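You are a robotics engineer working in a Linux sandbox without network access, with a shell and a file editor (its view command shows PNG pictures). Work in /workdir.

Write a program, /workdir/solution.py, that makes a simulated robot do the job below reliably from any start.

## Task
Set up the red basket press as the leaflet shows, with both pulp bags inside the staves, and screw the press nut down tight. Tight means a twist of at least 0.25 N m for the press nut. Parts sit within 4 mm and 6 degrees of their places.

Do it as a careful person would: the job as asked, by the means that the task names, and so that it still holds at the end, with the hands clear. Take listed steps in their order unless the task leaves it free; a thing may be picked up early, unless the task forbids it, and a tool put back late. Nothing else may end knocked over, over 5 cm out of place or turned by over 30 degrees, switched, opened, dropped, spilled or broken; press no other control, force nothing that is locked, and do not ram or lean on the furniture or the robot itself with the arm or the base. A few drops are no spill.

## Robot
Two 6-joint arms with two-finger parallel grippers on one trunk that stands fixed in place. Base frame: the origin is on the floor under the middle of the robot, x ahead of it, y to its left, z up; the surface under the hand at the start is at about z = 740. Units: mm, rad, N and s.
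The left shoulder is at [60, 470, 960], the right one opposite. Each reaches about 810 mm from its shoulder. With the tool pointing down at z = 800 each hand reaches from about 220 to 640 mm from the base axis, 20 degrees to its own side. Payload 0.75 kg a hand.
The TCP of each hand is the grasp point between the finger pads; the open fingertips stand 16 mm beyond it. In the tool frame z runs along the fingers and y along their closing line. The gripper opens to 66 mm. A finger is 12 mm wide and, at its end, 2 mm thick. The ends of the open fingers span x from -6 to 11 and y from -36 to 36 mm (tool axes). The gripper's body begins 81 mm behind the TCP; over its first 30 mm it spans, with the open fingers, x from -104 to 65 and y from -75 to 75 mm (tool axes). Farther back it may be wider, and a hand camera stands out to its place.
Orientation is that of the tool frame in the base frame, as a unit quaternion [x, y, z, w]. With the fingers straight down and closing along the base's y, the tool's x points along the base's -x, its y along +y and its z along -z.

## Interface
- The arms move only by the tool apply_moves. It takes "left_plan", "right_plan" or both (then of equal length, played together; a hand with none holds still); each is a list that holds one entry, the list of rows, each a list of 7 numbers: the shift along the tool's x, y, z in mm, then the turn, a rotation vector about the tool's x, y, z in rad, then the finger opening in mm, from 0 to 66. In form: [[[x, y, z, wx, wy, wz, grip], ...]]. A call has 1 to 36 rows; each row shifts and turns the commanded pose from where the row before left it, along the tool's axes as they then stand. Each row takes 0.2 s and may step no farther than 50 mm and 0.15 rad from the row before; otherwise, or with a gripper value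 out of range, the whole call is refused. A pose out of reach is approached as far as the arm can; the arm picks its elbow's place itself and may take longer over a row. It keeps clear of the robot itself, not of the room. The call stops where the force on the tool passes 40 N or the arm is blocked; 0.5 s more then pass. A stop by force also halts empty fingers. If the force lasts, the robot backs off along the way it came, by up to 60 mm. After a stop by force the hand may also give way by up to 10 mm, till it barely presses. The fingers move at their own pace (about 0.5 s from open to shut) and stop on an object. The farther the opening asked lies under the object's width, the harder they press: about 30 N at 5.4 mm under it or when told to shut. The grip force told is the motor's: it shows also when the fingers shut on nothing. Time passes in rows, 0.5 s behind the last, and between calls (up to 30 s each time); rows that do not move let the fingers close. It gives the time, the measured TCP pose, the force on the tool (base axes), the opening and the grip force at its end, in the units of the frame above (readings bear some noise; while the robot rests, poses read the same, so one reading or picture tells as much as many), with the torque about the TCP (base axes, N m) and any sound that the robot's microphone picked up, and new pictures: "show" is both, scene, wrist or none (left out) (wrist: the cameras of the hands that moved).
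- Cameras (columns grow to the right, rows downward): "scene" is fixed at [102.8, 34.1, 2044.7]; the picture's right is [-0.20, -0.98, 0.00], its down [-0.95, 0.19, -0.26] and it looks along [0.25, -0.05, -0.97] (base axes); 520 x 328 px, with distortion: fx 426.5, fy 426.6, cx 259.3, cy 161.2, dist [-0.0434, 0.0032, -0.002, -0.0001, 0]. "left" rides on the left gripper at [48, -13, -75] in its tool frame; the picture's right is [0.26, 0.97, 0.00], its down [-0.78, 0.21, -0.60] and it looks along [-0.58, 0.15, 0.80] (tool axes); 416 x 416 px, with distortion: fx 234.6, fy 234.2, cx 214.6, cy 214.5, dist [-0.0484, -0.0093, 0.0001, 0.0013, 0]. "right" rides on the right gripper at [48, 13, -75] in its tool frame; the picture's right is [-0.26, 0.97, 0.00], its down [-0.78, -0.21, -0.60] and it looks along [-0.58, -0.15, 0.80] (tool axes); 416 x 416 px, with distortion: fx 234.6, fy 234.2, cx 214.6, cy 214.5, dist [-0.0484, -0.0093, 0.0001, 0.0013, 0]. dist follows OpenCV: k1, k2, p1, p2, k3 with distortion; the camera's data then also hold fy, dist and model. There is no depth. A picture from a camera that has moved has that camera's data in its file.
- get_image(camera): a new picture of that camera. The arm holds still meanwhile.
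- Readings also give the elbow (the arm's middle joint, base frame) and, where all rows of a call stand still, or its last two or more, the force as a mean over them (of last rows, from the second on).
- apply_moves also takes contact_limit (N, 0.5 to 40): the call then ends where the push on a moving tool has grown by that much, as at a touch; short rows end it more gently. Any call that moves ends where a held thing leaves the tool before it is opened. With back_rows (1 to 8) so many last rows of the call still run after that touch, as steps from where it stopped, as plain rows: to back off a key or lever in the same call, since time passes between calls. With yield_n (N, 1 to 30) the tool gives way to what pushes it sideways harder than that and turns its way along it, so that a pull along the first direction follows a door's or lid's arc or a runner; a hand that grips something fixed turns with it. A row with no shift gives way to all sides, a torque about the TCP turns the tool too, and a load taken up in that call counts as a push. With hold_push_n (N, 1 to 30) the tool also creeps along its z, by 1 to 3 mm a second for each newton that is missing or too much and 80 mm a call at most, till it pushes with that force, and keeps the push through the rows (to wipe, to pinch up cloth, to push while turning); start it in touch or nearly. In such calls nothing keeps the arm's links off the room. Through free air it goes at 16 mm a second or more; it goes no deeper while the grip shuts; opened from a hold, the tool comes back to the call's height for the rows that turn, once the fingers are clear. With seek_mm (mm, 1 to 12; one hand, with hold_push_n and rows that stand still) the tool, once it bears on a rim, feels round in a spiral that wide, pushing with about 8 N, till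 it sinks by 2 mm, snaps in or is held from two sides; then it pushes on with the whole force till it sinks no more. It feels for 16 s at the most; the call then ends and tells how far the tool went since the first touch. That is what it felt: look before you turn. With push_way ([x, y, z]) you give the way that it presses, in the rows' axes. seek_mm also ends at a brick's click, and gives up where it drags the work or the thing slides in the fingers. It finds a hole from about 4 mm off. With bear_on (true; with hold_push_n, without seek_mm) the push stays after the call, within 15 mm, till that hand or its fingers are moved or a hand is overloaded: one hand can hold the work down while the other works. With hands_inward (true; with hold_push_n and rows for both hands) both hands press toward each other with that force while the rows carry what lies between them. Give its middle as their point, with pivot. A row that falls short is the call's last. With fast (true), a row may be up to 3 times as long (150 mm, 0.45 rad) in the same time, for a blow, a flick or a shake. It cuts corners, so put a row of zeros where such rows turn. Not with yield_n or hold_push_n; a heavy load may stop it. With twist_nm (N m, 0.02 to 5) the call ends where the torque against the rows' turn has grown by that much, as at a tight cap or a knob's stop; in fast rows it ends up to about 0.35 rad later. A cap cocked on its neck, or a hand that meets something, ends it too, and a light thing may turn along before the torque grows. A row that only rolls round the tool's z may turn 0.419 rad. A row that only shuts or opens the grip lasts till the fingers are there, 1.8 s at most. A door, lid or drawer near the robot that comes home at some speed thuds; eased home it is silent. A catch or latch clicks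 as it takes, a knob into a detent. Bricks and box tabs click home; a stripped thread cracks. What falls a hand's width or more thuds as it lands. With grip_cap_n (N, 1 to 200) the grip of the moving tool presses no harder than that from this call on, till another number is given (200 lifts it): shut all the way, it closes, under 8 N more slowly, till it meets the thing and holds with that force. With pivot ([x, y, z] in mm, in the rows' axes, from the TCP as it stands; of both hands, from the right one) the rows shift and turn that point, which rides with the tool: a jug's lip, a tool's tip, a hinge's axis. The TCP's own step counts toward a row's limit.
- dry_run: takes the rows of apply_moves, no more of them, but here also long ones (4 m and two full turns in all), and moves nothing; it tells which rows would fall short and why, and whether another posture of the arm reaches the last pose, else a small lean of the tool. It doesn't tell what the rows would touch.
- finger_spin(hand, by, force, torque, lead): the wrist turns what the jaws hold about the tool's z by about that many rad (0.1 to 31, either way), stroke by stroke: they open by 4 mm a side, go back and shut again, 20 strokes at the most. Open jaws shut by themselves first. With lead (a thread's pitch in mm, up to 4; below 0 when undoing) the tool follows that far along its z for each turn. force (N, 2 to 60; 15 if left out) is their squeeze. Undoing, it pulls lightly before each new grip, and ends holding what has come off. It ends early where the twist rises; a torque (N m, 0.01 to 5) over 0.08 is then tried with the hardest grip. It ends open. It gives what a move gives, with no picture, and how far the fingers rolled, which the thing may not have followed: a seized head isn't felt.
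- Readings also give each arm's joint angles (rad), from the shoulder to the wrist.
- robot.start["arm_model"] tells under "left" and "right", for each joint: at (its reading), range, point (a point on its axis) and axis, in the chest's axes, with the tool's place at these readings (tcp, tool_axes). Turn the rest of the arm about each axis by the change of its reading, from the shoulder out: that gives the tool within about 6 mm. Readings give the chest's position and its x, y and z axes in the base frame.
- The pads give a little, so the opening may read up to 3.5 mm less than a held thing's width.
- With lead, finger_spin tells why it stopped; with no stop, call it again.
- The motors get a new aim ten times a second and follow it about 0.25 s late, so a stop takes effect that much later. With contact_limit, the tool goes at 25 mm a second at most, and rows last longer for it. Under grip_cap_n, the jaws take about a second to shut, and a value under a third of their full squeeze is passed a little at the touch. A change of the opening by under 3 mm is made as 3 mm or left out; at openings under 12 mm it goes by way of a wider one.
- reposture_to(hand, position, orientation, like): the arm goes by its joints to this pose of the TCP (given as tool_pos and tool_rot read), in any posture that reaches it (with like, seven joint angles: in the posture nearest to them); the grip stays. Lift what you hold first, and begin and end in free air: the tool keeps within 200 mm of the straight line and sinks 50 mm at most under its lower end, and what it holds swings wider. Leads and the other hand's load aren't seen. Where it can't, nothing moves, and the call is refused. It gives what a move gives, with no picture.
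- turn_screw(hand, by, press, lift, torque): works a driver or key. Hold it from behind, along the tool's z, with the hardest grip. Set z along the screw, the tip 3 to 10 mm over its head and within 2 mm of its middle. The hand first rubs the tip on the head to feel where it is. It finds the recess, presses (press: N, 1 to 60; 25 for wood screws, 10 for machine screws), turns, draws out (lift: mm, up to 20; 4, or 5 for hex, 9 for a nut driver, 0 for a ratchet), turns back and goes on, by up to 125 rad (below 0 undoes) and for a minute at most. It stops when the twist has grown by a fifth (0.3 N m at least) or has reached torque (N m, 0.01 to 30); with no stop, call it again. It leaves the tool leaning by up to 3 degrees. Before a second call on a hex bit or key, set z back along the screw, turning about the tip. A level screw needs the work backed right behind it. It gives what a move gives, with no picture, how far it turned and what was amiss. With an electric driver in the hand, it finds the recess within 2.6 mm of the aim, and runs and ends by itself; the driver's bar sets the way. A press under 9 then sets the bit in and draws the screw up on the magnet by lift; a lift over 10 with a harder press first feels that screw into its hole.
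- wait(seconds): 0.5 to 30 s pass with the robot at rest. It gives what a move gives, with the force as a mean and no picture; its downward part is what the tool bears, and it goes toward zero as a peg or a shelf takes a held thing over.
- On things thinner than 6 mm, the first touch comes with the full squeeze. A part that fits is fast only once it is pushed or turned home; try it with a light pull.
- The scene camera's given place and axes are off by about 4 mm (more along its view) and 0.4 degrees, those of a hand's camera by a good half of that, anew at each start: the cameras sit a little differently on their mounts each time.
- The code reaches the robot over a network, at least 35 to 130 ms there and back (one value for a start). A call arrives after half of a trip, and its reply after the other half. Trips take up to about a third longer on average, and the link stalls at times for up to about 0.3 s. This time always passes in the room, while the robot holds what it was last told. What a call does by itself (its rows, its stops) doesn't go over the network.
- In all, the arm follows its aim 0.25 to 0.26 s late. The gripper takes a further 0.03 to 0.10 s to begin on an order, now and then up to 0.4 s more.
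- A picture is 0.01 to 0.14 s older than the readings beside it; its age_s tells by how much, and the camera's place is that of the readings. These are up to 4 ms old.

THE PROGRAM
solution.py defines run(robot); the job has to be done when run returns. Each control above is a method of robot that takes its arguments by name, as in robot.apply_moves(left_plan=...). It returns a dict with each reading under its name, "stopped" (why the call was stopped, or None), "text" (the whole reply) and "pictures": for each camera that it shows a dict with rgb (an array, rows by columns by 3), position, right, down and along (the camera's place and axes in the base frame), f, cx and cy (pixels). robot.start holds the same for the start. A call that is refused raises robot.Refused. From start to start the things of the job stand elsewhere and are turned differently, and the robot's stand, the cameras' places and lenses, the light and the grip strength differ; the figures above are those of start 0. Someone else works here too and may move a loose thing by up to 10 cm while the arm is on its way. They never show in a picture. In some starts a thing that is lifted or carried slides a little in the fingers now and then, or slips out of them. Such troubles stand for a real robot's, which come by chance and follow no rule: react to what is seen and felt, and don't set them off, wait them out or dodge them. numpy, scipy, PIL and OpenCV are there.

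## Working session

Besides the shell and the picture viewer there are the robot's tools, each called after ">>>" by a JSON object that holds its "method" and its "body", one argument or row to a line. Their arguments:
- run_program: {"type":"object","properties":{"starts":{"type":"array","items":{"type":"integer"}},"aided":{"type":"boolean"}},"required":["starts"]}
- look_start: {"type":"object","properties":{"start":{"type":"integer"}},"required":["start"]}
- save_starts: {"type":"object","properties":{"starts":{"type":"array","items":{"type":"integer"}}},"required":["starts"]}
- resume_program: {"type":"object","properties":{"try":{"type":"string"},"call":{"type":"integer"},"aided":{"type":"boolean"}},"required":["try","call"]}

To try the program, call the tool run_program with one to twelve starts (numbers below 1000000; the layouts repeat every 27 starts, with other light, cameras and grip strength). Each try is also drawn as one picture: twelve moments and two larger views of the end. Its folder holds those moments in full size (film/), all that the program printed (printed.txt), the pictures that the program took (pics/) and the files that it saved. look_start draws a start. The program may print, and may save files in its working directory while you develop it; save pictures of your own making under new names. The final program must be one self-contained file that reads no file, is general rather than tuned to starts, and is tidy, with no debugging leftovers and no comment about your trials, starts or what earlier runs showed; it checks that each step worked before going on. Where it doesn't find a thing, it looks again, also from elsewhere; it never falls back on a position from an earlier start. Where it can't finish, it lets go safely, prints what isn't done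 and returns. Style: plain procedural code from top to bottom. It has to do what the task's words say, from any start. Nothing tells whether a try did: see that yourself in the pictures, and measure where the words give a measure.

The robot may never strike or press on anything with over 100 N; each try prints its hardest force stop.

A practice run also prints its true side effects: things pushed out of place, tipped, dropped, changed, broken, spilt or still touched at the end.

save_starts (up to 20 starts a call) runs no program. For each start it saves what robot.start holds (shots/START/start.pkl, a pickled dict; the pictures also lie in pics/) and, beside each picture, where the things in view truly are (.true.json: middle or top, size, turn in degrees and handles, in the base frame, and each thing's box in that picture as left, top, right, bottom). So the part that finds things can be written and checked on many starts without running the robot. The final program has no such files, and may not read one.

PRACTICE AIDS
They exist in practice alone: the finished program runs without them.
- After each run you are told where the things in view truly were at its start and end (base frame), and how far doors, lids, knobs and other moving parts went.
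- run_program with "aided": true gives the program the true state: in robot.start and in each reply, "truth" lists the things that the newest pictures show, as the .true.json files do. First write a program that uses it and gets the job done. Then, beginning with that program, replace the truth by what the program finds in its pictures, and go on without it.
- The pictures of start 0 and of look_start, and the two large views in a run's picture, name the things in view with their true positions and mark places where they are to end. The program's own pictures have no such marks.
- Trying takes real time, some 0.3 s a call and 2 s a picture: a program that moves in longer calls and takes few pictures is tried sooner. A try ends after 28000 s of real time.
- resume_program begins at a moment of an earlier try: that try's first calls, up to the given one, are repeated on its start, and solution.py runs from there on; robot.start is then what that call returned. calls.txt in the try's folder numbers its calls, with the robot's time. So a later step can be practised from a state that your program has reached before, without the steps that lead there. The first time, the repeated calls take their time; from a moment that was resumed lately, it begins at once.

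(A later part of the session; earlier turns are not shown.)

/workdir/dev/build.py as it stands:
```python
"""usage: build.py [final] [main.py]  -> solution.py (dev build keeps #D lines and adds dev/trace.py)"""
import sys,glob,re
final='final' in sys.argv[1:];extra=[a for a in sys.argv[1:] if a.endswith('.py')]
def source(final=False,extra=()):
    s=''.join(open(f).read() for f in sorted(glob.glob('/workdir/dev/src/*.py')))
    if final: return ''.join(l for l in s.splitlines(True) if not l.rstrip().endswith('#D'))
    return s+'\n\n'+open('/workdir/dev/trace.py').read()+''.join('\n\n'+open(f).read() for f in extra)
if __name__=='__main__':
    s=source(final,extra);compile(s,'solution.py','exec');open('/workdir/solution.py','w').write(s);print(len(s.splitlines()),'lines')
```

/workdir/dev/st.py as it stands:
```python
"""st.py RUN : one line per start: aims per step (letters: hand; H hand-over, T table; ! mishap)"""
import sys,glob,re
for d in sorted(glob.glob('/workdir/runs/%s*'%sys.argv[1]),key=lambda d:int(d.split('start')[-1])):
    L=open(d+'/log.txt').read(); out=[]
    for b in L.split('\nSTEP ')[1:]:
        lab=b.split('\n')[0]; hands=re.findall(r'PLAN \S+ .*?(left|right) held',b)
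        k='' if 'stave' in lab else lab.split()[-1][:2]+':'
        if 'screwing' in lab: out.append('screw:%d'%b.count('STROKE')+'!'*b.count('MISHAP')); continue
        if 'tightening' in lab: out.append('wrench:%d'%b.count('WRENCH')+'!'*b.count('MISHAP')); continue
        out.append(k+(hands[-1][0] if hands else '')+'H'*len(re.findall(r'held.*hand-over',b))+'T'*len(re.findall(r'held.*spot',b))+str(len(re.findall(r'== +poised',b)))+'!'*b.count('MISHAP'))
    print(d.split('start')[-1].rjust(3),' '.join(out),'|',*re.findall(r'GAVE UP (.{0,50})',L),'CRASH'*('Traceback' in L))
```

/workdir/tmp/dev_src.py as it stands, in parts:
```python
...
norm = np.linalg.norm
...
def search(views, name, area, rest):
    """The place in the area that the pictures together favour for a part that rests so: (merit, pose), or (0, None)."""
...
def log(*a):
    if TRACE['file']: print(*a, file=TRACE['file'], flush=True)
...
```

```bash
cd /workdir; sed -n 120,220p dev/src/2_models.py; grep -n "PLAN.*held.*hand-over" runs/050_start284/log.txt | head -3
```

```text
                (around(loft([level(cell, RIM), level(socket, RIM)]), 12), RED, 1),
                (around(loft([level(socket, RIM), level(socket, FLOOR)]), 12), HOLE, 0),
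                (box(-4.4, 4.4, -47.8, 47.8, FLOOR, 42), RED, 0),
                (lathe([(5.7, 42), (5.7, SPINDLE_TOP), (0, SPINDLE_TOP)], 24), STEEL, 0.3),
                (around(lathe([(6, 4), (6, 7), (0, 7)], 6) + [117, 0, 0], 3), STEEL, 0.1),
                (around(lathe([(14, 0), (14, 4), (0, 4)], 8) + [117, 0, 0], 3), DULL_RED, 0))


def bag_mesh():
    a = np.linspace(-1, 1, 17) * np.arccos(8.5 / 45.4)
    outline = 45.4 * np.c_[np.cos(a), np.sin(a)] - [26.7, 0]
    foot = [(0, 0), (0.8, 0), (0.95, 2.5), (0.95, 4.5), (1, 12)]
    loops = [level(outline * size + [26.7, 0], z) for size, z in foot + [(size, BAG_HEIGHT - z) for size, z in foot[::-1]]]
    return mesh(*[(loft(loops[a:b + 1]), colours, 0.5) for a, b, colours in
                  ((0, 2, CLOTH), (2, 3, SEAM), (3, 6, CLOTH), (6, 7, SEAM), (7, 9, CLOTH))])


def stave_mesh():
    def outline(x, y, bevel):
        half = np.array([[x, y - bevel], [x - bevel, y], [bevel - x, y], [-x, y - bevel]])
        return np.r_[half, -half]
    end, full = outline(4, 9.5, 0.3), outline(5, 10.5, 1)
    return mesh((loft([level(0 * end, 0), level(end, 0), level(full, 1.5), level(full, STAVE_LENGTH - 1.5),
                       level(end, STAVE_LENGTH), level(0 * end, STAVE_LENGTH)]), OAK, 1))


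def bore(r, height, colours=HOLE):
    return lathe([(r, height), (r, 0)], 24), colours, 1


def nut_mesh():
    ball = lathe([(6.8 * np.sin(t), -6.8 * np.cos(t)) for t in np.linspace(0, PI, 7)], 12) + [23.5, 0, 0]
    neck = apply(spin('y', PI / 2), lathe([(5, 13), (5, 23.5)], 10))
    return mesh((lathe([(6.5, 0), (14, 0), (14, 22), (6.5, 22)], 24), BRIGHT_RED, 1), bore(6.5, 22),
                (around(np.concatenate([ball, neck]) + [0, 0, 13.7], 4), BRIGHT_RED, 1))


# For each kind: its mesh, its solids and the turn about z that leaves it the same (0: any).
KINDS = {
    'base': (base_mesh(), [ring(0, 96, 0, FLOOR), ring(92, 96, 0, 46), ring(47.5, 67, 0, RIM), ring(0, 6, 0, SPINDLE_TOP),
                           slab(-4.5, 4.5, -48, 48, 0, 42), slab(-120, -90, -6, 6, 20, 40),
                           *[slab(x - 18, x + 18, y - 18, y + 18, 0, 9, outer=131) for x, y in circle(113, 3)]], 2 * PI),
    'bag': (bag_mesh(), [slab(8.2, 46, -46, 46, 0, BAG_HEIGHT, outer=45.2)], 2 * PI),
    'stave': (stave_mesh(), [slab(-5, 5, -10.5, 10.5, 0, STAVE_LENGTH)], PI),
    'hoop': (mesh((lathe([(68, 0), (68, 22), (53.6, 22), (53.6, 19)], 48), IRON, 1),
                  (lathe([(53.6, 19), (64, 19), (64, 0), (68, 0)], 48), IRON, 0)),
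             [ring(64, 68, 0, 22), ring(53.6, 68, 19, 22)], 0),
    'plate': (mesh((lathe([(6.7, 0), (45, 0), (45, 14), (20, 14), (20, 50), (6.7, 50)], 36), PINE, 1), bore(6.7, 50, WALNUT)),
              [ring(0, 45, 0, 14), ring(0, 20, 0, 50)], 0),
    'block': (mesh((box(-18, 18, -45, 45, 0, 24), VARNISH, 1), (lathe([(6.8, 24.05), (0, 24.05)], 20), HOLE, 1),
                   (lathe([(0, -0.05), (6.8, -0.05)], 20), HOLE, 1)),
              [slab(-18, 18, -45, 45, 0, 24)], PI),
    'washer': (mesh((lathe([(6.5, 0), (17, 0), (17, 6), (6.5, 6)]), BRASS, 1), bore(6.5, 6, WALNUT)),
               [ring(0, 17, 0, 6)], 0),
    'stand': (mesh((box(-20, 20, -20, 20, 0, 6), WALNUT, 1), (lathe([(9, 6), (9, 16), (0, 16)], 12), WALNUT, 0)),
              [ring(0, 28, 0, 6), ring(0, 9, 0, 16)], PI / 2),
    'nut': (nut_mesh(), [ring(0, 14, 0, 22), slab(-31, 31, -6, 6, 7, 20.5, inner=19), slab(-6, 6, -31, 31, 7, 20.5, inner=19)], PI / 2),
    'rack': (mesh((box(-114.5, 114.5, -77.5, 77.5, 0, 8), WALNUT, 0.2),
                  *[(box(x - 15.5, x + 15.5, -77.5, 77.5, 8, 30), WALNUT, 0.2) for x in 66 * np.arange(-1.5, 2)]),
             [slab(-115, 115, -78, 78, 0, 30)], PI),
    'leaflet': (mesh((apply(spin('y', LEAFLET_LEAN), box(0, 2, -210, 210, 0, 304)), PAPER, 0.3)),
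                [slab(0, 6, -212, 212, 0, 306, lean=LEAFLET_LEAN), slab(0, 185, -212, 212, 0, 4)], 2 * PI),
}
KINDS = {kind: dict(zip(('mesh', 'solids', 'period'), entry)) for kind, entry in KINDS.items()}
for entry in KINDS.values():
    corners = entry['mesh']['quads'].reshape(-1, 3)
    entry['middle'] = (corners.min(0) + corners.max(0)) / 2
    entry['radius'] = norm(corners - entry['middle'], axis=1).max()
    low, high = corners.min(0), corners.max(0)
    entry['marks'] = np.c_[tuple(combinations(*np.c_[low, high][:2] * 0.7, [0, 6, min(high[2], 45)]))]


# ---------------------------------------------------------------- the shape of the hands

# Cross-sections of a finger: z, x from, x to, and y from, y to beyond half the opening.
FINGER = np.array([[-81, -24, 22, 7, 30], [-67, -26, 24, 7, 28], [-59, -32, 28, 7, 27], [-51, -28, 31, 6, 27],
                   [-39, -22.5, 24, 5, 24], [-8, -8.5, 17, 2, 11], [16, 1.5, 12, 0, 2.5]])
PAD = np.array([5.0, 0, 7])
FINGER_SKIN = loft([level(rectangle(*s[1:]), s[0]) for s in FINGER])
FINGER_POINTS = np.r_[surface_points(FINGER_SKIN[:16], 10), surface_points(FINGER_SKIN[16:], 6.5)]
HAND_BALLS = np.array([[x, y, -97, 19] for x in (-14, 8) for y in np.linspace(-58, 58, 6)]
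                      + [[-50, 0, -110, 20], [-80, -9, -112, 26], [-80, 9, -112, 26], [0, 0, -135, 38], [0, 0, -170, 34],
                         [0, 0, -200, 34], [30, 0, -100, 14]], float)
CAMERA_BALL = {'left': [53, -14, -83, 17], 'right': [53, 14, -83, 17]}


def hand_balls(hand, gap):
    """Centres (in the tool frame, for one opening or many) and radii of balls that cover the hand."""
    finger = level(FINGER_POINTS, 0)
    balls = np.r_[finger, finger * [1, -1, 1, 1], HAND_BALLS, [CAMERA_BALL[hand]]]
    side = np.r_[np.repeat([0.5, -0.5], len(finger)), np.zeros(len(HAND_BALLS) + 1)]
    return balls[:, :3] + np.multiply.outer(gap, side)[..., None] * [0, 1, 0], balls[:, 3]


def hand_quads(gap):
    """What a hand hides from a camera, a little oversize."""
    sections = FINGER + [0, -1.2, 1.2, -1.2, 1.2] + np.r_[np.zeros((6, 5)), [[1.5, 0, 0, 0, 0]]]
    fingers = [loft([level(rectangle(x0, x1, *sorted((side * (gap / 2 + y0), side * (gap / 2 + y1)))), z)
                     for z, x0, x1, y0, y1 in sections]) for side in (1, -1)]
    return np.concatenate(fingers + [box(-32, 26, -75, 75, -113, -82), box(-104, -32, -24, 24, -135, -88),
                                     box(-30, 30, -35, 35, -215, -113), box(26, 66, -28, 28, -110, -84)])
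249:PLAN #96 stave 11 left held cost 5.2 t85 z55 w8 -> hand-over t15 z95 w20
270:PLAN #106 stave 11 left held cost 5.5 t85 z56 w8 -> hand-over t15 z95 w20
276:PLAN #108 stave 11 left held cost 5.5 t85 z56 w8 -> hand-over t15 z95 w20
```

```bash
cd /workdir; cat dev/src/3_vision.py
```

```text
# ---------------------------------------------------------------- what is believed, and how firmly

# A thing (or camera) has a pose in its parent's frame and six places in the covariance. An arm has twelve:
# the fixed offsets of its joint readings, and a slack that changes as it moves.
THINGS, ARMS, NOW = {}, {}, {}
JOINT_OFFSETS = np.array([1.2, 0.7, 0.7, 3.5, 2, 3.5]) * DEG
JOINT_SLACK = np.array([1, 1, 1.5, 3, 3, 3]) * 1e-3
SWELL = 0.32
CLEAR_EDGE, FAINT_EDGE = 0.12, 0.05


def frame(name):
    """The pose of a hand, camera or thing, and how its twist depends on the filter's errors."""
    J = np.zeros((6, len(NOW['cov'])))
    if name == 'table':
        return np.eye(4), J
    if name in ARMS:
        arm = ARMS[name]
        q = arm['q'] + arm['offset'] + arm['slack']
        J[:, arm['at']] = np.tile(jacobian(name, q), 2)
        return forward(name, q), J
    thing = THINGS[name]
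    T, J = frame(thing['parent'])
    J = adjoint(inverse(thing['T'])) @ J
    J[:, thing['at']] += np.eye(6)
    return T @ thing['T'], J


def where(name):
    if name == 'table':
        return np.eye(4)
    if name in ARMS:
        return forward(name, ARMS[name]['q'] + ARMS[name]['offset'] + ARMS[name]['slack'])
    return where(THINGS[name]['parent']) @ THINGS[name]['T']


def new_places(sd):
    n = len(NOW['cov'])
    NOW['cov'] = np.pad(NOW['cov'], (0, len(sd)))
    NOW['cov'][n:, n:] = np.diag(np.square(sd))
    return slice(n, n + len(sd))


def spread(sd, about=np.eye(4)):
    """The covariance of a thing's twist, from deviations along the axes of a frame on it."""
    A = adjoint(about) * sd
    return A @ A.T


def put(name, parent, T, cov):
    """Believes afresh that the thing has this pose in its parent's frame."""
    if name not in THINGS:
        THINGS[name] = dict(kind=name.split()[0], at=new_places(np.zeros(6)))
    at = THINGS[name]['at']
    THINGS[name].update(parent=parent, T=T, lost=False)
    NOW['cov'][at, :] = NOW['cov'][:, at] = 0
    NOW['cov'][at, at] = cov


def forget(name):
    THINGS[name]['lost'] = True


def loosen(name, cov):
    at = THINGS[name]['at']
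    NOW['cov'][at, at] += cov


def relabel(name, turn):
    """Takes another frame for a part, in which it looks the same."""
    at, A = THINGS[name]['at'], adjoint(inverse(turn))
    THINGS[name]['T'] = THINGS[name]['T'] @ turn
    NOW['cov'][at, :] = A @ NOW['cov'][at, :]
    NOW['cov'][:, at] = NOW['cov'][:, at] @ A.T


def relative(name, to):
    """The pose of a thing in another frame, and how it depends on the filter's errors."""
    (T, J), (To, Jo) = frame(name), frame(to)
    T = inverse(To) @ T
    return T, J - adjoint(inverse(T)) @ Jo


def correct(H, information, pull, noise):
    """The Kalman step for evidence on the twist H x, given as information and gradient."""
    PH = NOW['cov'] @ H.T
    gain = inverse(np.eye(6) + information @ (H @ PH + noise))
    x = PH @ gain @ pull
    cov = NOW['cov'] - PH @ gain @ information @ PH.T
    NOW['cov'] = (cov + cov.T) / 2
    for arm in ARMS.values():
        arm['offset'] = arm['offset'] + x[arm['at']][:6]
        arm['slack'] = arm['slack'] + x[arm['at']][6:]
    for thing in THINGS.values():
        thing['T'] = thing['T'] @ from_twist(x[thing['at']])


def note_readings(reply):
    """Takes in the readings of a reply; the slack is forgotten as far as the arm has moved."""
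    NOW['reply'] = reply
    for hand, arm in ARMS.items():
        q = solve_joints(hand, pose(Rotation.from_quat(reply[hand + '_tool_rot']).as_matrix(), reply[hand + '_tool_pos']))
        kept = np.exp(-np.abs(q - arm['q']).max() / 0.6)
        at = slice(arm['at'].start + 6, arm['at'].stop)
        NOW['cov'][at, :] *= kept
        NOW['cov'][:, at] *= kept
        NOW['cov'][at, at] += np.diag(JOINT_SLACK ** 2 * (1 - kept ** 2))
        arm.update(q=q, slack=arm['slack'] * kept, gap=reply[hand + '_finger_gap'])


def camera_pose(picture):
    u, _, v = np.linalg.svd(np.array([picture['right'], picture['down'], picture['along']]).T)
    return pose(u @ v, picture['position'])


def begin_beliefs(start):
    THINGS.clear()
    NOW.update(cov=np.zeros((0, 0)), lens={})
    for hand in HANDS:
        ARMS[hand] = dict(at=new_places(np.r_[JOINT_OFFSETS, JOINT_SLACK]), q=np.zeros(6), offset=np.zeros(6), slack=np.zeros(6))
    note_readings(start)
    for name, picture in start['pictures'].items():
        parent = name if name in HANDS else 'table'
        sd = [2.5, 2.5, 4.5, 0.005, 0.005, 0.005] if name in HANDS else [4, 4, 9, 0.008, 0.008, 0.008]
        put('camera ' + name, parent, inverse(where(parent)) @ camera_pose(picture), spread(sd))
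        NOW['lens'][name] = dict(picture, rgb=None, size=picture['rgb'].shape[1::-1])


def parts(but=()):
    return [name for name, thing in THINGS.items() if thing['kind'] in KINDS and not thing['lost'] and name not in but]


def kind_of(name):
    return KINDS[name.split()[0]]


def children(name):
    return [child for child in parts() if THINGS[child]['parent'] == name]


def middle_of(name):
    return apply(where(name), kind_of(name)['middle'])


# ---------------------------------------------------------------- pictures and what they should show

def view_of(name, picture):
    """A picture with the camera's pose and the arms as they stand now."""
    rgb = picture['rgb'].astype(np.float32)
    return dict(picture, name=name, rgb=rgb, size=rgb.shape[1::-1], camera=where('camera ' + name), arms=arm_quads(),
                linear=cv2.GaussianBlur(((rgb + 8) / 263) ** 2.2, (0, 0), 0.5))


def pixels(lens, X):
    """Where points in the camera's frame show in its picture."""
    k1, k2, p1, p2, k3 = lens['dist']
    x, y = X[..., 0] / np.maximum(X[..., 2], 1), X[..., 1] / np.maximum(X[..., 2], 1)
    r2 = np.minimum(x * x + y * y, 2.2)
    g = 1 + r2 * (k1 + r2 * (k2 + r2 * k3))
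    return np.stack([lens['f'] * (x * g + 2 * p1 * x * y + p2 * (r2 + 2 * x * x)) + lens['cx'],
                     lens['fy'] * (y * g + p1 * (r2 + 2 * y * y) + 2 * p2 * x * y) + lens['cy']], -1)


def in_picture(lens, uv, border=3):
    return (uv > border).all(-1) & (uv < np.array(lens['size']) - 1 - border).all(-1)


def arm_quads(hands=HANDS):
    quads = []
    for hand in hands:
        arm = ARMS[hand]
        frames = link_poses(hand, arm['q'] + arm['offset'])
        quads += [apply(where(hand), hand_quads(arm['gap'])), apply(frames[0], box(-50, 50, -55, 55, -130, 30)),
                  apply(frames[1], box(-25, 60, -45, 45, -20, 325)), apply(frames[2], box(-30, 30, -45, 45, -25, 310))]
    return np.concatenate(quads)


def backdrop(view, but=()):
    """Faces and colours of the arms and of all known parts."""
    shapes = [faces_at(kind_of(name)['mesh'], where(name)) for name in parts(but)]
    return [np.concatenate(a) for a in zip((view['arms'], np.tile(BLACK, (len(view['arms']), 1))), *shapes)]


def cast(eye, rays, quads, colours):
    """The distance and the colour that each ray meets."""
    V = quads - eye
    N = normals(quads)
    offset = (N * V[:, 0]).sum(1)
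    axis = unit(rays.mean(0))
    centre = V.mean(1)
    width = np.arcsin(np.minimum(norm(V - centre[:, None], axis=2).max(1) / norm(centre, axis=1), 1))
    near = np.arccos(np.clip(unit(centre) @ axis, -1, 1)) < np.arccos(min((rays @ axis).min(), 1)) + width * (1 + (width > 1.5))
    facing = np.flatnonzero((offset < 0) & near)
    distance = np.where(rays[:, 2] < -1e-3, (TABLE - eye[2]) / np.minimum(rays[:, 2], -1e-3), 5e3)
    face = np.full(len(rays), -1)
    walls, r = np.cross(np.roll(V[facing], -1, 1), V[facing]).astype(np.float32), rays.astype(np.float32)
    i, j = np.nonzero((r @ walls[:, 0].T >= 0) & (r @ walls[:, 2].T >= 0))
    hit = ((r[i] * walls[j, 1]).sum(1) >= 0) & ((r[i] * walls[j, 3]).sum(1) >= 0)
    i, j = i[hit], facing[j[hit]]
    far = offset[j] / np.minimum((rays[i] * N[j]).sum(1), -1e-9)
    order = np.argsort(-far)
    order = order[far[order] < distance[i[order]]]
    distance[i[order]], face[i[order]] = far[order], j[order]
    return distance, np.where(face[:, None] < 0, WOOD, colours[face])


def edge_samples(lens, shape, T, others, most=500, border=3):
    """Points on the edges of a mesh that the camera should see, with the step of colour across each."""
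    eye = lens['camera'][:3, 3]
    local_eye = apply(inverse(T), eye)
    a, b = shape['ends'][:, 0], shape['ends'][:, 1]
    front = ((local_eye - a)[:, None] * shape['sides']).sum(2) > 0
    sight = (a + b) / 2 - local_eye
    length = norm(np.cross(b - a, unit(sight)), axis=1) / norm(sight, axis=1) * lens['f']
    length *= np.where(shape['sharp'], front.any(1), front[:, 0] != front[:, 1])
    count = np.diff(np.r_[0, np.floor(np.cumsum(length) / max(2.5, length.sum() / most) + 0.5)]).astype(int)
    e = np.repeat(np.arange(len(a)), count)
    t = (np.arange(len(e)) - np.repeat(np.cumsum(count) - count, count) + 0.5) / count[e]
    points = a[e] + (b - a)[e] * t[:, None]
    seen = inverse(lens['camera']) @ T
    uv = pixels(lens, apply(seen, points))
    ok = in_picture(lens, uv, border) & (apply(seen, points)[:, 2] > 10)
    if ok.sum() < 6:
        return None
    e, points, uv = e[ok], points[ok], uv[ok]
    along = unit(b - a)[e]
    across = unit(pixels(lens, apply(seen, points + 0.2 * along)) - uv)[:, ::-1] * [-1, 1]
    side = unit(np.cross(points - local_eye, along))
    side *= np.sign(((pixels(lens, apply(seen, points + 0.2 * side)) - uv) * across).sum(1))[:, None]
    rays = np.concatenate([unit(points - local_eye) + side * k / lens['f'] for k in (-0.15, 0.15, -1.3, 1.3)]) @ T[:3, :3].T
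    met, colour = cast(eye, unit(rays), *map(np.concatenate, zip(others, faces_at(shape, T))))
    met, colour = met.reshape(4, -1), np.log(colour.reshape(4, -1, 3) + 20)
    step = colour[3] - colour[2]
    ok = ((met[:2].max(0) > norm(points - local_eye, axis=1) * 0.996 - 2.5) & (norm(step, axis=1) > 0.12)
          & (norm(colour[1] - colour[0] - step, axis=1) < 0.4))
    if ok.sum() < 6:
        return None
    points, uv = points[ok], uv[ok]
    moves = np.r_[np.eye(3)[:, None] + 0 * points, np.cross(np.eye(3)[:, None], points)]
    motion = np.moveaxis(pixels(lens, apply(seen, points + 1e-4 * moves)) - uv, 0, 2) / 1e-4
    swell = (pixels(lens, apply(seen, points + 0.1 * unit(shape['sides'][e[ok]].sum(1)))) - uv) / 0.1
    return dict(points=points, uv=uv, across=across[ok], step=unit(step[ok]), trust=shape['trust'][e[ok]], motion=motion,
                swell=swell, share=ok.sum() / count.sum())


def edge_peaks(view, samples, reach):
    """Offsets and strengths of the strongest edges across each sample."""
    offsets = np.arange(-reach - 0.5, reach + 0.51, 0.5)
    across = samples['across']
    profile = 0
    for k in (-1, 0, 1):
        at = ((samples['uv'] + k * across[:, ::-1] * [1, -1])[:, None] + offsets[:, None] * across[:, None]).astype(np.float32)
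        profile = profile + cv2.remap(view['linear'], at[..., 0], at[..., 1], cv2.INTER_CUBIC, borderMode=cv2.BORDER_REPLICATE) / 3
    mean = profile.mean(1, keepdims=True) + 0.02
    slope = (profile[:, 2:] - profile[:, :-2]) / mean / 2.2
    hue = slope - slope.mean(2, keepdims=True)
    strength = np.maximum((slope * samples['step'][:, None]).sum(2), norm(0.3 * slope + 1.3 * hue, axis=2))
    gain = (mean / (cv2.blur(profile, (9, 1))[:, 2:-2] + 0.02)).mean(2)
    a, b, c = strength[:, :-2], strength[:, 1:-1], strength[:, 2:]
    height = np.where((b >= a) & (b > c), b, 0) * gain
    best = np.arange(len(b))[:, None], np.argsort(-height, 1)[:, :4]
    return offsets[2:-2][best[1]] + 0.25 * (a - c)[best] / np.minimum((a - 2 * b + c)[best], -1e-9) * (height[best] > 0), height[best]


def gradients(view, blur):
    """The relative change of each colour along the columns and rows, with a blank border of 80 px."""
    if blur not in view:
        soft = cv2.GaussianBlur(view['rgb'], (0, 0), blur)
        g = np.stack(np.gradient(soft, axis=(1, 0)), 2) / (cv2.GaussianBlur(soft, (0, 0), 2) + 20)[:, :, None]
        view[blur] = np.pad(g.reshape(g.shape[:2] + (6,)) * np.float32(blur / 0.12), ((80, 80), (80, 80), (0, 0)))
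    return view[blur]


def edge_filters(samples, keep):
    return (samples['across'][keep][:, :, None] * samples['step'][keep][:, None]).reshape(-1, 6).astype(np.float32)


def coarse_twist(view, samples, cov):
    """The likeliest twist within the prior, by drawing ever closer round the best draws."""
    keep = slice(None, None, len(samples['uv']) // 150 + 1)
    motion, filters, trust = samples['motion'][keep], edge_filters(samples, keep), samples['trust'][keep]
    values, vectors = np.linalg.eigh(cov)
    root = vectors * np.sqrt(np.maximum(values, 0))
    motion = (motion @ root).astype(np.float32)
    reach = np.sqrt((motion ** 2).sum((1, 2)).mean())
    draws = RANDOM.normal(size=(int(np.clip(150 * reach, 300, 4000)), 6)) * 1.3
    width = min(reach / 3, 4.0)
    while True:
        G = gradients(view, 2.0 if width > 2 else 1.2)
        at = np.rint(samples['uv'][keep][..., None] + motion @ draws.T.astype(np.float32) + 80).astype(int)
        response = G[np.clip(at[:, 1], 0, G.shape[0] - 1), np.clip(at[:, 0], 0, G.shape[1] - 1)] @ filters[:, :, None]
        score = trust @ np.tanh(np.maximum(response[..., 0], 0)) / trust.sum() - 0.004 * (draws ** 2).sum(1)
        best = draws[np.argsort(-score)[:12]]
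        if width < 0.7:
            return root @ best[0]
        flat = motion.reshape(-1, 6)
        steps = np.linalg.cholesky(inverse(flat.T @ flat / len(motion) / (0.6 * width) ** 2 + 2 * np.eye(6)))
        draws = np.r_[best, np.repeat(best, 40, 0) + RANDOM.normal(size=(480, 6)) @ steps.T]
        width *= 0.65


def close_fit(view, shape, T, cov, others, twist, faintest):
    """Draws a mesh from a twist off the pose T onto the nearest edges. Gives the twist, the evidence and the match
    (0 to 1). A seventh unknown lets the mesh swell, so that its apparent thickness says little about its distance.
    On a calm background, edges count in full that are fainter than usual."""
    x, cov, faint = np.r_[twist, 0], block_diag(cov, SWELL ** 2), CLEAR_EDGE
    for reach, widths in ((5, (2, 1.5, 1.2, 1)), (3, (1, 0.8, 0.7, 0.7))):
        samples = edge_samples(view, shape, T @ from_twist(x[:6]), others, 900)
        if samples is None:
            return None
        offsets, heights = edge_peaks(view, samples, reach)
        J = np.einsum('ni,nij->nj', samples['across'], np.dstack([samples['motion'], samples['swell']]))
        offsets = offsets + (J[:, :6] @ x[:6])[:, None]
        faint = min(faint, max(3 * np.median(heights[:, 1]), faintest)) if reach == 5 else faint
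        merit = heights ** 2 / (heights ** 2 + faint ** 2) * np.sqrt(heights / (heights.max(1, keepdims=True) + 1e-9))
        for width in widths:
            like = merit * np.exp(-0.5 * ((offsets - (J @ x)[:, None]) / width) ** 2)
            total = like.sum(1)
            found = total / (total + 0.15)
            weight = found * samples['trust'] / width ** 2 / 3
            information, pull = J.T @ (J * weight[:, None]), J.T @ (weight * (like * offsets).sum(1) / (total + 1e-12))
            scaled = np.linalg.solve(np.eye(7) + information @ cov, pull)
            x = cov @ scaled
    shared = information[:6, 6] / (information[6, 6] + SWELL ** -2)
    trace_edges(samples, found, (like * offsets).sum(1) / (total + 1e-12) - J @ x, x)  #D
    return dict(twist=x[:6], information=information[:6, :6] - np.outer(shared, information[6, :6]), pull=pull[:6] - shared * pull[6],
                match=np.average(found, weights=samples['trust']), surprise=x @ scaled, count=len(found),
                share=samples['share'], uv=samples['uv'])


def best_fit(fits):
    return max(filter(None, fits), key=lambda fit: fit['match'] - 0.003 * fit['surprise'] - 1.5 / fit['count'], default=None)


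def fit_edges(view, shape, T, cov, others, likely=False, faintest=CLEAR_EDGE):
    """Fits a mesh to the picture from the pose T, if that is likely, and from the best of many poses round it."""
    samples = edge_samples(view, shape, T, others)
    if samples is None:
        return None
    wide = np.einsum('nij,jk,nik->n', samples['motion'], cov, samples['motion']).mean() > 1.5 ** 2
    twists = [np.zeros(6)] * int(likely or not wide) + ([coarse_twist(view, samples, cov)] if wide else [])
    return best_fit(close_fit(view, shape, T, cov, others, twist, faintest) for twist in twists)


def shape_of(name):
    """The mesh to look for, and the parts in it: the rack is seen together with its staves."""
    if name != 'rack':
        return kind_of(name)['mesh'], [name]
    staves = [THINGS[s]['T'] for s in children(name)] if name in THINGS else RACK_SLOTS
    return merged([(KINDS['rack']['mesh'], np.eye(4))] + [(KINDS['stave']['mesh'], T) for T in staves]), [name] + children(name)


def measure(view, name, doubt=0.0):
    """Fits a known part in a picture, allowing it this much further covariance, and changes no belief."""
    camera = 'camera ' + view['name']
    H = relative(name, camera)[1]
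    shape, members = shape_of(name)
    noise = spread([0.1, 0.1, 0.1, 0.001, 0.001, 0.001])
    view.update(camera=where(camera), arms=arm_quads())
    fit = fit_edges(view, shape, where(name), H @ NOW['cov'] @ H.T + noise + doubt, backdrop(view, members), True,
                    CLEAR_EDGE if THINGS[name]['parent'] == 'base' else FAINT_EDGE)
    if fit is not None:
        # The bevels of a stave make its turn about its own axis hard to judge.
        bevels = spread([0, 0, 0, 0, 0, 0.1 * (name in STAVES and THINGS[name]['parent'] != 'table')])
        fit.update(name=name, H=H, doubt=doubt, noise=noise + bevels + np.diag((0.04 * fit['twist']) ** 2))
    trace_fit(view, name, fit)  #D
    return fit


def convincing(fit):
    if fit is None:
        return False
    least = 0.52 if fit['name'].split()[0] in ('stave', 'base', 'rack') or THINGS[fit['name']]['parent'] == 'base' else 0.56
    return fit['count'] >= 20 and fit['match'] > least + 0.1 * (fit['count'] < 40) and fit['surprise'] < 30


def accept(fit):
    loosen(fit['name'], fit['doubt'])
    correct(fit['H'], fit['information'], fit['pull'], fit['noise'])


def observe(view, name, doubt=0.0):
    """Updates the beliefs from the part's edges, if they are where they should be."""
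    fit = measure(view, name, doubt)
    if convincing(fit):
        accept(fit)
    return convincing(fit)


def observe_any(view, name, poses, doubt=0.0):
    """Observes a part that may have any of these poses in its parent's frame, the likeliest first."""
    believed, fits = THINGS[name]['T'], []
    for T in poses:
        THINGS[name]['T'] = T
        fit = measure(view, name, doubt)
        fits += [dict(fit, T=T)] if convincing(fit) else []
        if fits and fits[0]['match'] > 0.72:
            break
    THINGS[name]['T'] = best_fit(fits)['T'] if fits else believed
    if fits:
        accept(best_fit(fits))
    return bool(fits)
```

```bash
cd /workdir; sed -n 249,300p runs/050_start284/log.txt | cut -c1-200; cat > tmp/ho.py <<'E'
import glob,re,sys
# hand-over approaches: giver's displacement and taker's first miss
for f in sorted(glob.glob('runs/04[568]_start*/log.txt')+glob.glob('runs/050_start*/log.txt')):
    L=open(f).read().splitlines(); out=[]
    for i,l in enumerate(L):
        if l.startswith('PLAN') and 'held' in l and 'hand-over' in l:
            w=l.split()[-1]
            for k in L[i+1:i+40]:
                if k.startswith('PLAN') or k.startswith('MISHAP'): out.append(w+':X'); break
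                if 'shut' in k: out.append(w+':ok'); break
    print(f[5:18],len(out),' '.join(out))
E
python tmp/ho.py
```

```text
PLAN #96 stave 11 left held cost 5.2 t85 z55 w8 -> hand-over t15 z95 w20
  travel left 2 [-0.78  0.47  1.37 -0.75  1.59  1.96]
   move#97 left 18 lag [ -2.8  -2.3 -20.5  -9.1  14.9  -6.5] at [275.   68.6 980.9] F [-0.3  1.2 -1.4] gap 8.9  
   move#98 right 2 lag [  5.7   9.1 -11.5   2.    0.6   1.3] at [ 296.3 -493.5 1089.8] F [ 1.6  0.1 -0.1] gap 41.8  
  travel right 1 [ 1.37  0.13  1.63 -0.46  0.73 -0.63]
   move#99 right 22 lag [  8.1  -7.5 -18.7  24.7 -10.  -19.3] at [ 229.7   20.7 1036.6] F [-0.2 -1.2 -0.6] gap 41.8  
  picture #100 ['right']
   fit right base None
   fit right rack n=79 sh=0.09 m=0.80 s=1.0 [ 1.21 -1.08  0.34 -0.12 -0.1  -0.01] sw -0.13 
   fit right stave 11 n=83 sh=0.42 m=0.70 s=1.7 [-0.6  -1.54 -0.87  0.38  0.1  -0.04] sw 0.12 
   fit right stave 11 n=83 sh=0.42 m=0.70 s=0.8 [-0.39 -1.62 -1.31  0.39  0.15 -0.07] sw 0.17 
   move#101 right 6 lag [  2.8  14.1  -2.5  18.4  -5.8 -20.7] at [ 253.    53.8 1015.8] F [ -2.5 -12.5   9.4] gap 42.0  
   move#102 right 7 lag [10.3  8.1 17.8  7.1  5.7 11.7] at [ 268.7   69.1 1008. ] F [ 1.8 -2.2 11.7] gap 43.2  
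   settle right 0 [-5.14 -1.77 -2.89]
   move#103 right 7 lag [15.1  8.8 24.   5.3  6.2 15.4] at [ 266.5   67.8 1008.2] F [ 3.1 -1.3 12.9] gap 43.4  
   settle right 1 [-2.87 -0.4  -3.04]
MISHAP #103 the fingers did not get round the stave 11
CHECKPOINT mishap 103
   move#104 left 2 lag [  5.8  -0.6  -6.5 -22.7  -1.3   1.3] at [273.3  69.5 980. ] F [ -0.9   0.7 -10.6] gap 9.1  
   move#105 right 12 lag [ -0.7 -30.6  -3.8 -13.5   6.9  10.5] at [ 234.1   27.9 1041.3] F [0.6 2.6 1.2] gap 41.8  
   move#106 left 20 lag [  4.5  20.1  -6.2 -12.4   2.    0.9] at [ 272.5   67.2 1116.2] F [-3.5  3.6 -2.8] gap 8.9  
PLAN #106 stave 11 left held cost 5.5 t85 z56 w8 -> hand-over t15 z95 w20
  travel left None [-1.06  0.61  1.14 -0.11  0.67 -0.07]
MISHAP #106 the left arm has no clear way
CHECKPOINT mishap 106
   move#107 left 2 lag [ 3.8 12.  -6.6 -2.1  1.4 -3.6] at [ 272.5   67.  1116.5] F [-2.5  2.6 -2.1] gap 8.9  
   move#108 left 8 lag [ 3.9  8.4 -0.1  0.6 -4.7 -3.7] at [ 272.2   67.1 1157. ] F [-3.   4.7 -2.5] gap 8.9  
PLAN #108 stave 11 left held cost 5.5 t85 z56 w8 -> hand-over t15 z95 w20
  travel left 2 [-0.92  0.59  1.15 -0.09  0.66  0.13]
   move#109 left 22 lag [ 1.2  9.2  8.7  7.4 -5.  -9.5] at [440.4 -52.1 978.8] F [ 1.1 -0.7  1.2] gap 8.9  
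   move#110 right 2 lag [ 0.8 -5.7  3.5  2.4  1.4 -3.8] at [ 232.4   26.7 1041.6] F [-0.2  2.  -0.3] gap 41.8  
  travel right 3 [ 0.48  0.5   1.1   0.7   1.4  -0.1 ]
   move#111 right 29 lag [  3.7   9.3  -4.7 -20.   -1.2   1.2] at [ 470.1 -114.8 1041.5] F [-0.6  0.7  1.2] gap 41.8  
  picture #112 ['right']
   fit right base n=391 sh=0.43 m=0.77 s=0.3 [-0.48  0.47 -0.04  0.06  0.07 -0.03] sw -0.06 
   fit right rack n=215 sh=0.24 m=0.73 s=0.3 [ 0.13 -0.09 -0.09  0.   -0.03 -0.01] sw 0.04 
   fit right stave 11 n=85 sh=0.49 m=0.38 s=1.2 [-0.5   1.29 -0.98  0.66 -0.08 -0.02] sw 0.10 NO
   fit right stave 11 n=67 sh=0.45 m=0.52 s=15.9 [  0.05 -33.22  -7.66 -27.75  -0.12  -0.  ] sw -0.19 
   fit right stave 11 n=80 sh=0.46 m=0.39 s=0.7 [-0.03  1.37 -1.44  0.67 -0.18  0.01] sw 0.08 NO
   fit right stave 11 n=89 sh=0.47 m=0.38 s=1.4 [-0.53  3.99 -1.59  2.64  0.02 -0.06] sw -0.10 NO
   fit right stave 11 n=76 sh=0.47 m=0.69 s=18.5 [  0.49 -17.22  -2.09 -16.85  -0.21   0.08] sw -0.20 
   fit right stave 11 n=87 sh=0.43 m=0.36 s=6.9 [ 0.31  9.14 -3.45  0.12 -0.1   0.07] sw -0.02 NO
   fit right stave 11 n=72 sh=0.44 m=0.83 s=4.9 [ 0.32 -6.75 -4.16 -6.92 -0.14  0.02] sw -0.26 
   fit right stave 11 n=107 sh=0.46 m=0.34 s=0.3 [-0.22 -0.34 -1.69 -0.01 -0.06 -0.05] sw -0.15 NO
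   fit right stave 11 n=74 sh=0.45 m=0.82 s=2.7 [ 0.26  3.95 -4.22  3.31 -0.12 -0.02] sw -0.28 
   fit right stave 11 n=78 sh=0.32 m=0.37 s=11.4 [  0.27   5.27 -10.36  -1.4    0.02  -0.01] sw -0.26 NO
   fit right stave 11 n=72 sh=0.43 m=0.83 s=12.6 [ 0.28 14.74 -2.51 13.54 -0.04 -0.02] sw -0.27 
   fit right stave 11 n=84 sh=0.31 m=0.35 s=12.9 [  0.23   1.29 -11.73  -4.06  -0.08   0.06] sw -0.25 NO
   fit right stave 11 n=122 sh=0.55 m=0.38 s=12.7 [ 0.31 14.83 -2.8  13.91 -0.11 -0.05] sw -0.06 NO
   move#113 right 17 lag [101.4  23.    0.1   0.3   6.    5.4] at [ 488.7  -98.2 1018.4] F [  3.2 -14.5   7.1] gap 41.8  
   move#114 right 8 lag [0. 0. 0. 0. 0. 0.] at [ 489.2  -98.3 1018.1] F [  2.7 -16.1   5.9] gap 41.8  
MISHAP #114 the right arm was stopped (out of reach)
045_start108/ 5 w9:ok w9:ok w9:ok w9:ok w9:ok
045_start111/ 2 w9:ok w9:ok
045_start112/ 7 w9:ok w9:ok w9:ok w9:ok w9:ok w9:ok w9:ok
045_start113/ 6 w9:ok w9:ok w9:ok w9:ok w9:ok w9:ok
045_start114/ 5 w9:ok w9:ok w9:ok w9:ok w9:ok
045_start115/ 4 w9:ok w9:ok w9:ok w9:ok
045_start116/ 2 w9:ok w9:ok
045_start118/ 0 
045_start120/ 5 w9:ok w9:ok w9:ok w9:ok w9:ok
045_start122/ 6 w20:ok w9:ok w9:ok w9:ok w9:ok w9:ok
045_start124/ 5 w20:ok w9:ok w9:ok w9:ok w9:ok
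045_start134/ 5 w20:ok w9:ok w9:ok w9:ok w9:ok
046_start217/ 6 w9:ok w9:ok w9:ok w9:ok w9:ok w9:ok
046_start222/ 5 w9:ok w9:ok w9:ok w9:ok w9:ok
046_start223/ 6 w9:ok w9:ok w9:ok w9:ok w9:ok w9:ok
046_start226/ 6 w9:ok w9:ok w9:ok w9:ok w9:ok w9:ok
046_start231/ 2 w9:ok w9:ok
046_start232/ 5 w20:ok w9:ok w9:ok w9:ok w9:ok
046_start233/ 3 w9:ok w9:ok w9:ok
046_start234/ 1 w9:ok
046_start236/ 6 w9:ok w9:ok w9:ok w9:ok w9:ok w9:ok
046_start237/ 1 w9:ok
046_start241/ 2 w9:ok w9:ok
046_start242/ 5 w20:ok w9:ok w9:ok w9:ok w9:ok
048_start223/ 6 w9:ok w9:ok w9:ok w9:ok w9:ok w9:ok
048_start232/ 5 w20:ok w9:ok w9:ok w9:ok w9:ok
048_start243/ 6 w9:ok w9:ok w9:ok w9:ok w9:ok w9:ok
048_start244/ 6 w9:ok w9:ok w9:ok w9:ok w9:ok w9:ok
048_start245/ 1 w9:ok
048_start246/ 2 w9:ok w9:ok
048_start247/ 6 w9:ok w9:ok w9:ok w9:ok w9:ok w9:ok
048_start248/ 6 w9:ok w9:ok w9:ok w9:ok w9:ok w9:ok
048_start249/ 5 w9:ok w9:ok w9:ok w9:ok w9:ok
048_start251/ 2 w9:ok w9:ok
048_start252/ 3 w9:ok w9:ok w9:ok
048_start254/ 7 w9:ok w9:ok w9:ok w9:ok w9:ok w9:ok w9:ok
050_start280/ 6 w9:ok w9:ok w9:ok w9:ok w9:ok w9:ok
050_start282/ 2 w9:ok w9:ok
050_start283/ 5 w20:ok w9:ok w9:ok w9:ok w9:X
050_start284/ 7 w20:X w20:X w20:X w9:ok w9:ok w9:ok w9:ok
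050_start285/ 2 w9:ok w9:ok
050_start287/ 3 w9:ok w9:ok w9:ok
050_start288/ 2 w9:ok w9:ok
050_start289/ 1 w9:ok
050_start290/ 4 w9:ok w9:ok w9:ok w9:ok
050_start292/ 6 w9:ok w9:ok w9:ok w9:ok w9:ok w9:ok
050_start293/ 3 w9:ok w9:ok w9:ok
050_start294/ 2 w9:ok w9:ok
```

```bash
cd /workdir; cat > tmp/ho2.py <<'E'
import glob,re,sys,numpy as np
np.set_printoptions(precision=1,suppress=True)
rows=[]
for f in sorted(glob.glob('runs/048_start*/log.txt')+glob.glob('runs/050_start*/log.txt')):
    L=open(f).read().splitlines()
    for i,l in enumerate(L):
        if l.startswith('PLAN') and 'held' in l and 'hand-over' in l:
            pts=[];seen=False;F=[]
            for k in L[i+1:i+40]:
                if k.startswith('PLAN') or k.startswith('MISHAP'): break
                if 'picture' in k: seen=True; start=pts[-1]; pts=[];F=F[-1:]
                m=re.search(r'move#\d+ (\w+) \d+ lag \[.*?\] at \[(.*?)\] F \[(.*?)\]',k)
                if m: pts.append(np.array(m.group(2).split(),float)); F.append(np.array(m.group(3).split(),float))
                if 'shut' in k and seen:
                    d=pts[-1]-start; u=d/np.linalg.norm(d); e=pts[0]-pts[-1]
                    rows.append((np.linalg.norm(d),e@u,np.linalg.norm(e-(e@u)*u),len(pts),np.linalg.norm(F[1]-F[0]))); break
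r=np.array(rows); print(len(r)); 
for q in (10,50,90,97,100): print(q,np.percentile(r,q,axis=0))
E
python tmp/ho2.py; python dev/st.py 050; sed -n 1,12p runs/050_start283/printed.txt; grep -n "MISHAP\|GAVE\|find " runs/050_start283/log.txt | tail -40
```

```text
94
10 [45.8  0.4  1.5  3.   0.6]
50 [49.   3.9  3.4  3.   1.7]
90 [52.6  7.4  7.   4.   4.3]
97 [54.6  8.6  8.9  4.   5.3]
100 [58.4 10.7 11.   4.   5.5]
280 ba:r1 ba:l1 rH1 rH1 l1 l1 l1 rH1 rH1 rH1 rH1 l1 l1 l1 ho:r1 pl:r1 bl:r1 wa:r1 screw:25 | 
282 ba:r1 ba:r1 l1 rH1 rH1 r1 r1 l1 l1 l1 l1 r1 r1 l1 ho:r1 pl:r1 bl:r1 wa:r1 screw:26 | 
283 ba:l1 ba:rT1! rH1 l1 l1 l1 rH2 rH1 rH1 lH0!!!!!!! | the fingers did not shut on the stave 7 
284 ba:r1 ba:r1! rHHHTT1!!!! l1 r1 r1 rH1 rH1 rH1 rH1 r1 r1 r1 r1 ho:r1 pl:r1 bl:r1 wa:r1 screw:25 | 
285 ba:l1 ba:r1 rH1 l1 rH1 l2 l1 l1 l1 l1 l1 l1 l1 l1 ho:r1 pl:r1 bl:r1 wa:r1 screw:26 | 
287 ba:l1 ba:r1 rH1 rH1 rH1 l1 l3 l1 l1 l1 l1 l1 l1 l1 ho:r1 pl:r1 bl:r1 wa:r1 screw:27 | 
288 ba:r1 ba:l1 l1 rH1 l1 l1 l1 l2 rH1! l1 l1 l1 l1 l1 ho:r1 pl:r1 bl:r2 wa:r1 screw:25 | 
289 ba:l1 ba:l1 l1 rH1 l1 l1 l1 l1 l1 l1 l1 l1 l1 l1 ho:r1 pl:l1 bl:r1 wa:r1 screw:26 | 
290 ba:r1 ba:r1 l1 rH1 rH1 l1 l1 rH1 rH1 r1 r1 r1 rT1 rT1 ho:r1 pl:r1 bl:r1 wa:r1 screw:26 | 
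292 ba:r1 ba:r1 rH1 rH1 l1 l1 l1 rH1 rH1 rH1 l1 rH1 l1 l1 ho:r1 pl:r1 bl:r1 wa:r1 screw:26 | 
293 ba:l1 ba:r1 rH1 rH1 rH1 l1 l1 l1 l2 l1 l1 l1 l1 l1 ho:r1! pl:r1 bl:r1 wa:r1 screw:27 | 
294 ba:l1 ba:l1 rH1 l1 rH1 l1 l1 l1 l1 l1 l1 l1 lT1 lT1 ho:r1 pl:r1 bl:r1 wa:r1 screw:25 | 
Not done: stave 8 of 12 and all that follows, because the fingers did not shut on the stave 7.
4:  find leaflet 0.3 (array([787., -93., 740.]), -4)
6:  find base 0.31 (array([586.,   2., 740.]), 0)
8:  find rack 0.27 (array([520., 229., 740.]), -5)
58:  find hoop 0.31 (array([ 640., -170.,  740.]), 0)
59:  find plate 0.29 (array([ 481., -203.,  740.]), 0)
60:  find bag 0 0.36 (array([415.,  39., 740.]), 90)
61:  find bag 1 0.36 (array([381., -19., 740.]), -14)
62:  find nut 0.22 (array([ 448., -337.,  740.]), 44)
63:  find washer 0.27 (array([ 546., -301.,  757.]), 0)
64:  find block 0.3 (array([ 689., -363.,  740.]), 92)
186:MISHAP #76 the bag 1 is not where it was
208:  find bag 1 0.37 (array([407., -37., 740.]), -168)
916:MISHAP #387 the left arm was stopped (stopped in row 10 (left hand): the held thing left the tool; the commanded pose is now the measured one)
928:  find stave 7 0.04 (array([306.,  53., 740.]), 140)
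929:  find stave 7 0.01 (array([290.,  30., 740.]), 5)
930:  find stave 7 0.1 (array([299., -71., 745.]), 136)
931:  find stave 7 0.12 (array([300.,  39., 745.]), 177)
932:  find stave 7 0.12 (array([312., 173., 750.]), -1)
933:  find stave 7 0.09 (array([312., 233., 750.]), 0)
942:  find stave 7 0.06 (array([ 232., -467.,  740.]), 0)
943:  find stave 7 0.03 (array([ 287., -410.,  740.]), 77)
944:  find stave 7 0.15 (array([ 475., -550.,  745.]), 0)
945:  find stave 7 0.12 (array([ 296., -458.,  745.]), 172)
946:  find stave 7 0.11 (array([ 478., -433.,  750.]), 0)
947:  find stave 7 0.08 (array([ 313., -406.,  750.]), -91)
952:  find stave 7 0.02 (array([ 766., -452.,  740.]), 10)
953:  find stave 7 0.02 (array([ 803., -565.,  740.]), 123)
954:  find stave 7 0.23 (array([ 532., -555.,  745.]), -163)
968:MISHAP #404 the stave 7 is not where it was
994:MISHAP #414 the stave 7 is not where it was
1010:MISHAP #420 the stave 7 is not where it was
1025:MISHAP #425 the stave 7 is not where it was
1050:MISHAP #434 the stave 7 is not where it was
1079:MISHAP #446 the fingers did not shut on the stave 7
1081:GAVE UP the fingers did not shut on the stave 7
```

```bash
cd /workdir; ls shots | tr '\n' ' '; ls shots/0 shots/0/pics; python - <<'E'
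import json,glob,numpy as np
f=sorted(glob.glob('shots/0/pics/*scene*.true.json'))[0]
print(open(f).read()[:1500])
E
cat dev/dl.py; cat tmp/t7.py
```

```text
0 1 10 11 12 13 14 15 16 17 18 19 2 20 21 22 23 24 25 26 27 28 29 3 30 31 32 33 34 35 36 37 38 39 4 5 6 7 8 9 shots/0:
pics
start.pkl

shots/0/pics:
000_left.json
000_left.png
000_left.true.json
000_right.json
000_right.png
000_right.true.json
000_scene.json
000_scene.png
000_scene.true.json
{"time_s": 0.0, "things": [{"name": "oak stave", "centre": [411.0, 277.0, 803.0], "size": [21.0, 10.0, 110.0], "yaw": -94.0, "tilt": 0, "foot_top_z": [748.0, 858.0], "box": [147, 178, 162, 188]}, {"name": "oak stave", "centre": [407.0, 227.0, 803.0], "size": [21.0, 10.0, 110.0], "yaw": -94.0, "tilt": 0, "foot_top_z": [748.0, 858.0], "box": [165, 175, 179, 186]}, {"name": "oak stave", "centre": [404.0, 177.0, 803.0], "size": [21.0, 10.0, 110.0], "yaw": -94.0, "tilt": 0, "foot_top_z": [748.0, 858.0], "box": [183, 174, 195, 185]}, {"name": "oak stave", "centre": [477.0, 272.0, 803.0], "size": [21.0, 10.0, 110.0], "yaw": -94.0, "tilt": 0, "foot_top_z": [748.0, 858.0], "box": [146, 156, 162, 167]}, {"name": "oak stave", "centre": [473.0, 222.0, 803.0], "size": [21.0, 10.0, 110.0], "yaw": -94.0, "tilt": 0, "foot_top_z": [748.0, 858.0], "box": [164, 154, 177, 165]}, {"name": "oak stave", "centre": [470.0, 172.0, 803.0], "size": [21.0, 10.0, 110.0], "yaw": -94.0, "tilt": 0, "foot_top_z": [748.0, 858.0], "box": [181, 152, 193, 164]}, {"name": "oak stave", "centre": [543.0, 267.0, 803.0], "size": [21.0, 10.0, 110.0], "yaw": -94.0, "tilt": 0, "foot_top_z": [748.0, 858.0], "box": [145, 134, 160, 147]}, {"name": "oak stave", "centre": [539.0, 217.0, 803.0], "size": [21.0, 10.0, 110.0], "yaw": -94.0, "tilt": 0, "foot_top_z": [748.0, 858.0],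 "box": [162, 132, 176, 145]}, {"name": "oak stave", "centre": [535.0, 168.0, 803.0], "size": [21.0, 10.0, 110.0], "yaw": -94.0, "tilt": 0, "foot_top_z"
import sys,json,glob
sys.path.insert(0,'/workdir/dev')
from build import source
exec(compile(source(),'/workdir/tmp/dev_src.py','exec'));open('/workdir/tmp/dev_src.py','w').write(source())
from PIL import Image
def tile(ims,cols,out='/workdir/tmp/m.png'):
    h=max(i.shape[0] for i in ims);w=max(i.shape[1] for i in ims);W=np.zeros((h*((len(ims)+cols-1)//cols),w*min(cols,len(ims)),3),np.uint8)
    for k,i in enumerate(ims): W[k//cols*h:k//cols*h+i.shape[0],k%cols*w:k%cols*w+i.shape[1]]=i
    Image.fromarray(W).save(out)
def overlay(rgb,pts,sc=2,text=''):
    im=cv2.resize(np.asarray(rgb).astype(np.uint8),None,fx=sc,fy=sc,interpolation=cv2.INTER_CUBIC)
    for uv,col in pts:
        for u in uv: cv2.circle(im,(int((u[0]+.5)*sc*8-4),int((u[1]+.5)*sc*8-4)),6,col,-1,cv2.LINE_AA,3)
    if rgb.shape[0]==rgb.shape[1]: im=np.ascontiguousarray(im[::-1,::-1])
    cv2.putText(im,text,(4,16),0,.55,(255,255,0),1,cv2.LINE_AA)
    return im
def picture_at(run,call):
    """restores the state in which picture #call was taken, and gives its view"""
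    d=glob.glob('/workdir/runs/'+run)[0]
    if d not in LOGS: LOGS[d]=pickle.load(open(d+'/calls.pkl','rb'))
    calls=[c for c,n,k,r in LOGS[d][0] if n=='get_image']
    files=[f for f in sorted(glob.glob(d+'/pics/*.png'),key=lambda f:int(f.split('/')[-1].split('_')[0])) if not f.split('/')[-1].startswith('000_')][-len(calls):]
    (cam,p),=restore(d+'/ck/pic%04d.gz'%call).items()
    p['rgb']=np.array(Image.open(files[calls.index(call)]).convert('RGB'))
    class R:
        def get_image(s,camera): return dict(pictures={cam:p})
    NOW['robot']=R(); return look(cam)
LOGS={}
def show_edges(view,w=150,sc=4,text=''):
    s,found,res,x=TRACE['edges']; uv=s['uv']; m=(uv.min(0)+uv.max(0))/2; off=np.clip(m-w/2,0,np.array(view['size'])-w).astype(int)
    rgb=view['rgb'][off[1]:off[1]+w,off[0]:off[0]+w]; rgb=255*(rgb/max(np.percentile(rgb,99),1)).clip(0,1)**0.8
    return overlay(rgb,[((uv-off)[found>.5],(0,255,0)),((uv-off)[found<=.5],(255,0,255))],sc,text)
exec(open('dev/dl.py').read())
import time
run,name,ri,n=sys.argv[1],sys.argv[2],int(sys.argv[3]),int(sys.argv[4])
L=open(f'runs/{run}/log.txt').read().splitlines()
label={'nut':'STEP screwing'}.get(name,'STEP stave 9' if name=='stave' else 'STEP the '+name)
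i=[k for k,l in enumerate(L) if l.startswith(label)][0]
ck=[l for l in L[:i] if l.startswith('CHECKPOINT step')][-1].split()[-1]
restore(f'runs/{run}/ck/step{int(ck):04d}.gz')
if name=='stave':
    name=children('rack')[0]; used=[THINGS[s]['T'][:3,3] for s in children('base')]
    seat=[S for S in SOCKETS if min(norm(u-S[:3,3]) for u in used)>5][0]
else: seat=shift(z={'hoop':121,'plate':100,'block':150,'washer':174,'nut':180}[name])
goal=where('base')@seat; way=SEATING[name.split()[0]]['way']; R=np.random.default_rng(1)
TRACE['file']=sys.stdout
for h in HANDS: ARMS[h]['q']=parking(h)
k=0
while k<n:
    T=shift(goal[0,3]+R.uniform(-220,100),goal[1,3]+R.uniform(-330,200 if name in STAVES else 100),TABLE)@spin('z',R.uniform(-PI,PI))@rests_of(name)[ri]
    put(name,'table',T,np.zeros((6,6)))
    room=clearance(apply(T,kind_of(name)['points']),[name,'table']).min()
    if room<0: continue
    k+=1; t0=time.time(); print(middle_of(name)[:2].round(),'room',room.round(),end=' ')
    try: brief(best_plan([name],goal,way))
    except Trouble as t:
        print(t,round(time.time()-t0)); print(T[:3,2].round(2), [(h,len(grips_for(h,name,FALLEN_GRIPS[name.split()[0]])["T"])) for h in HANDS] if name in STAVES else "")
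```

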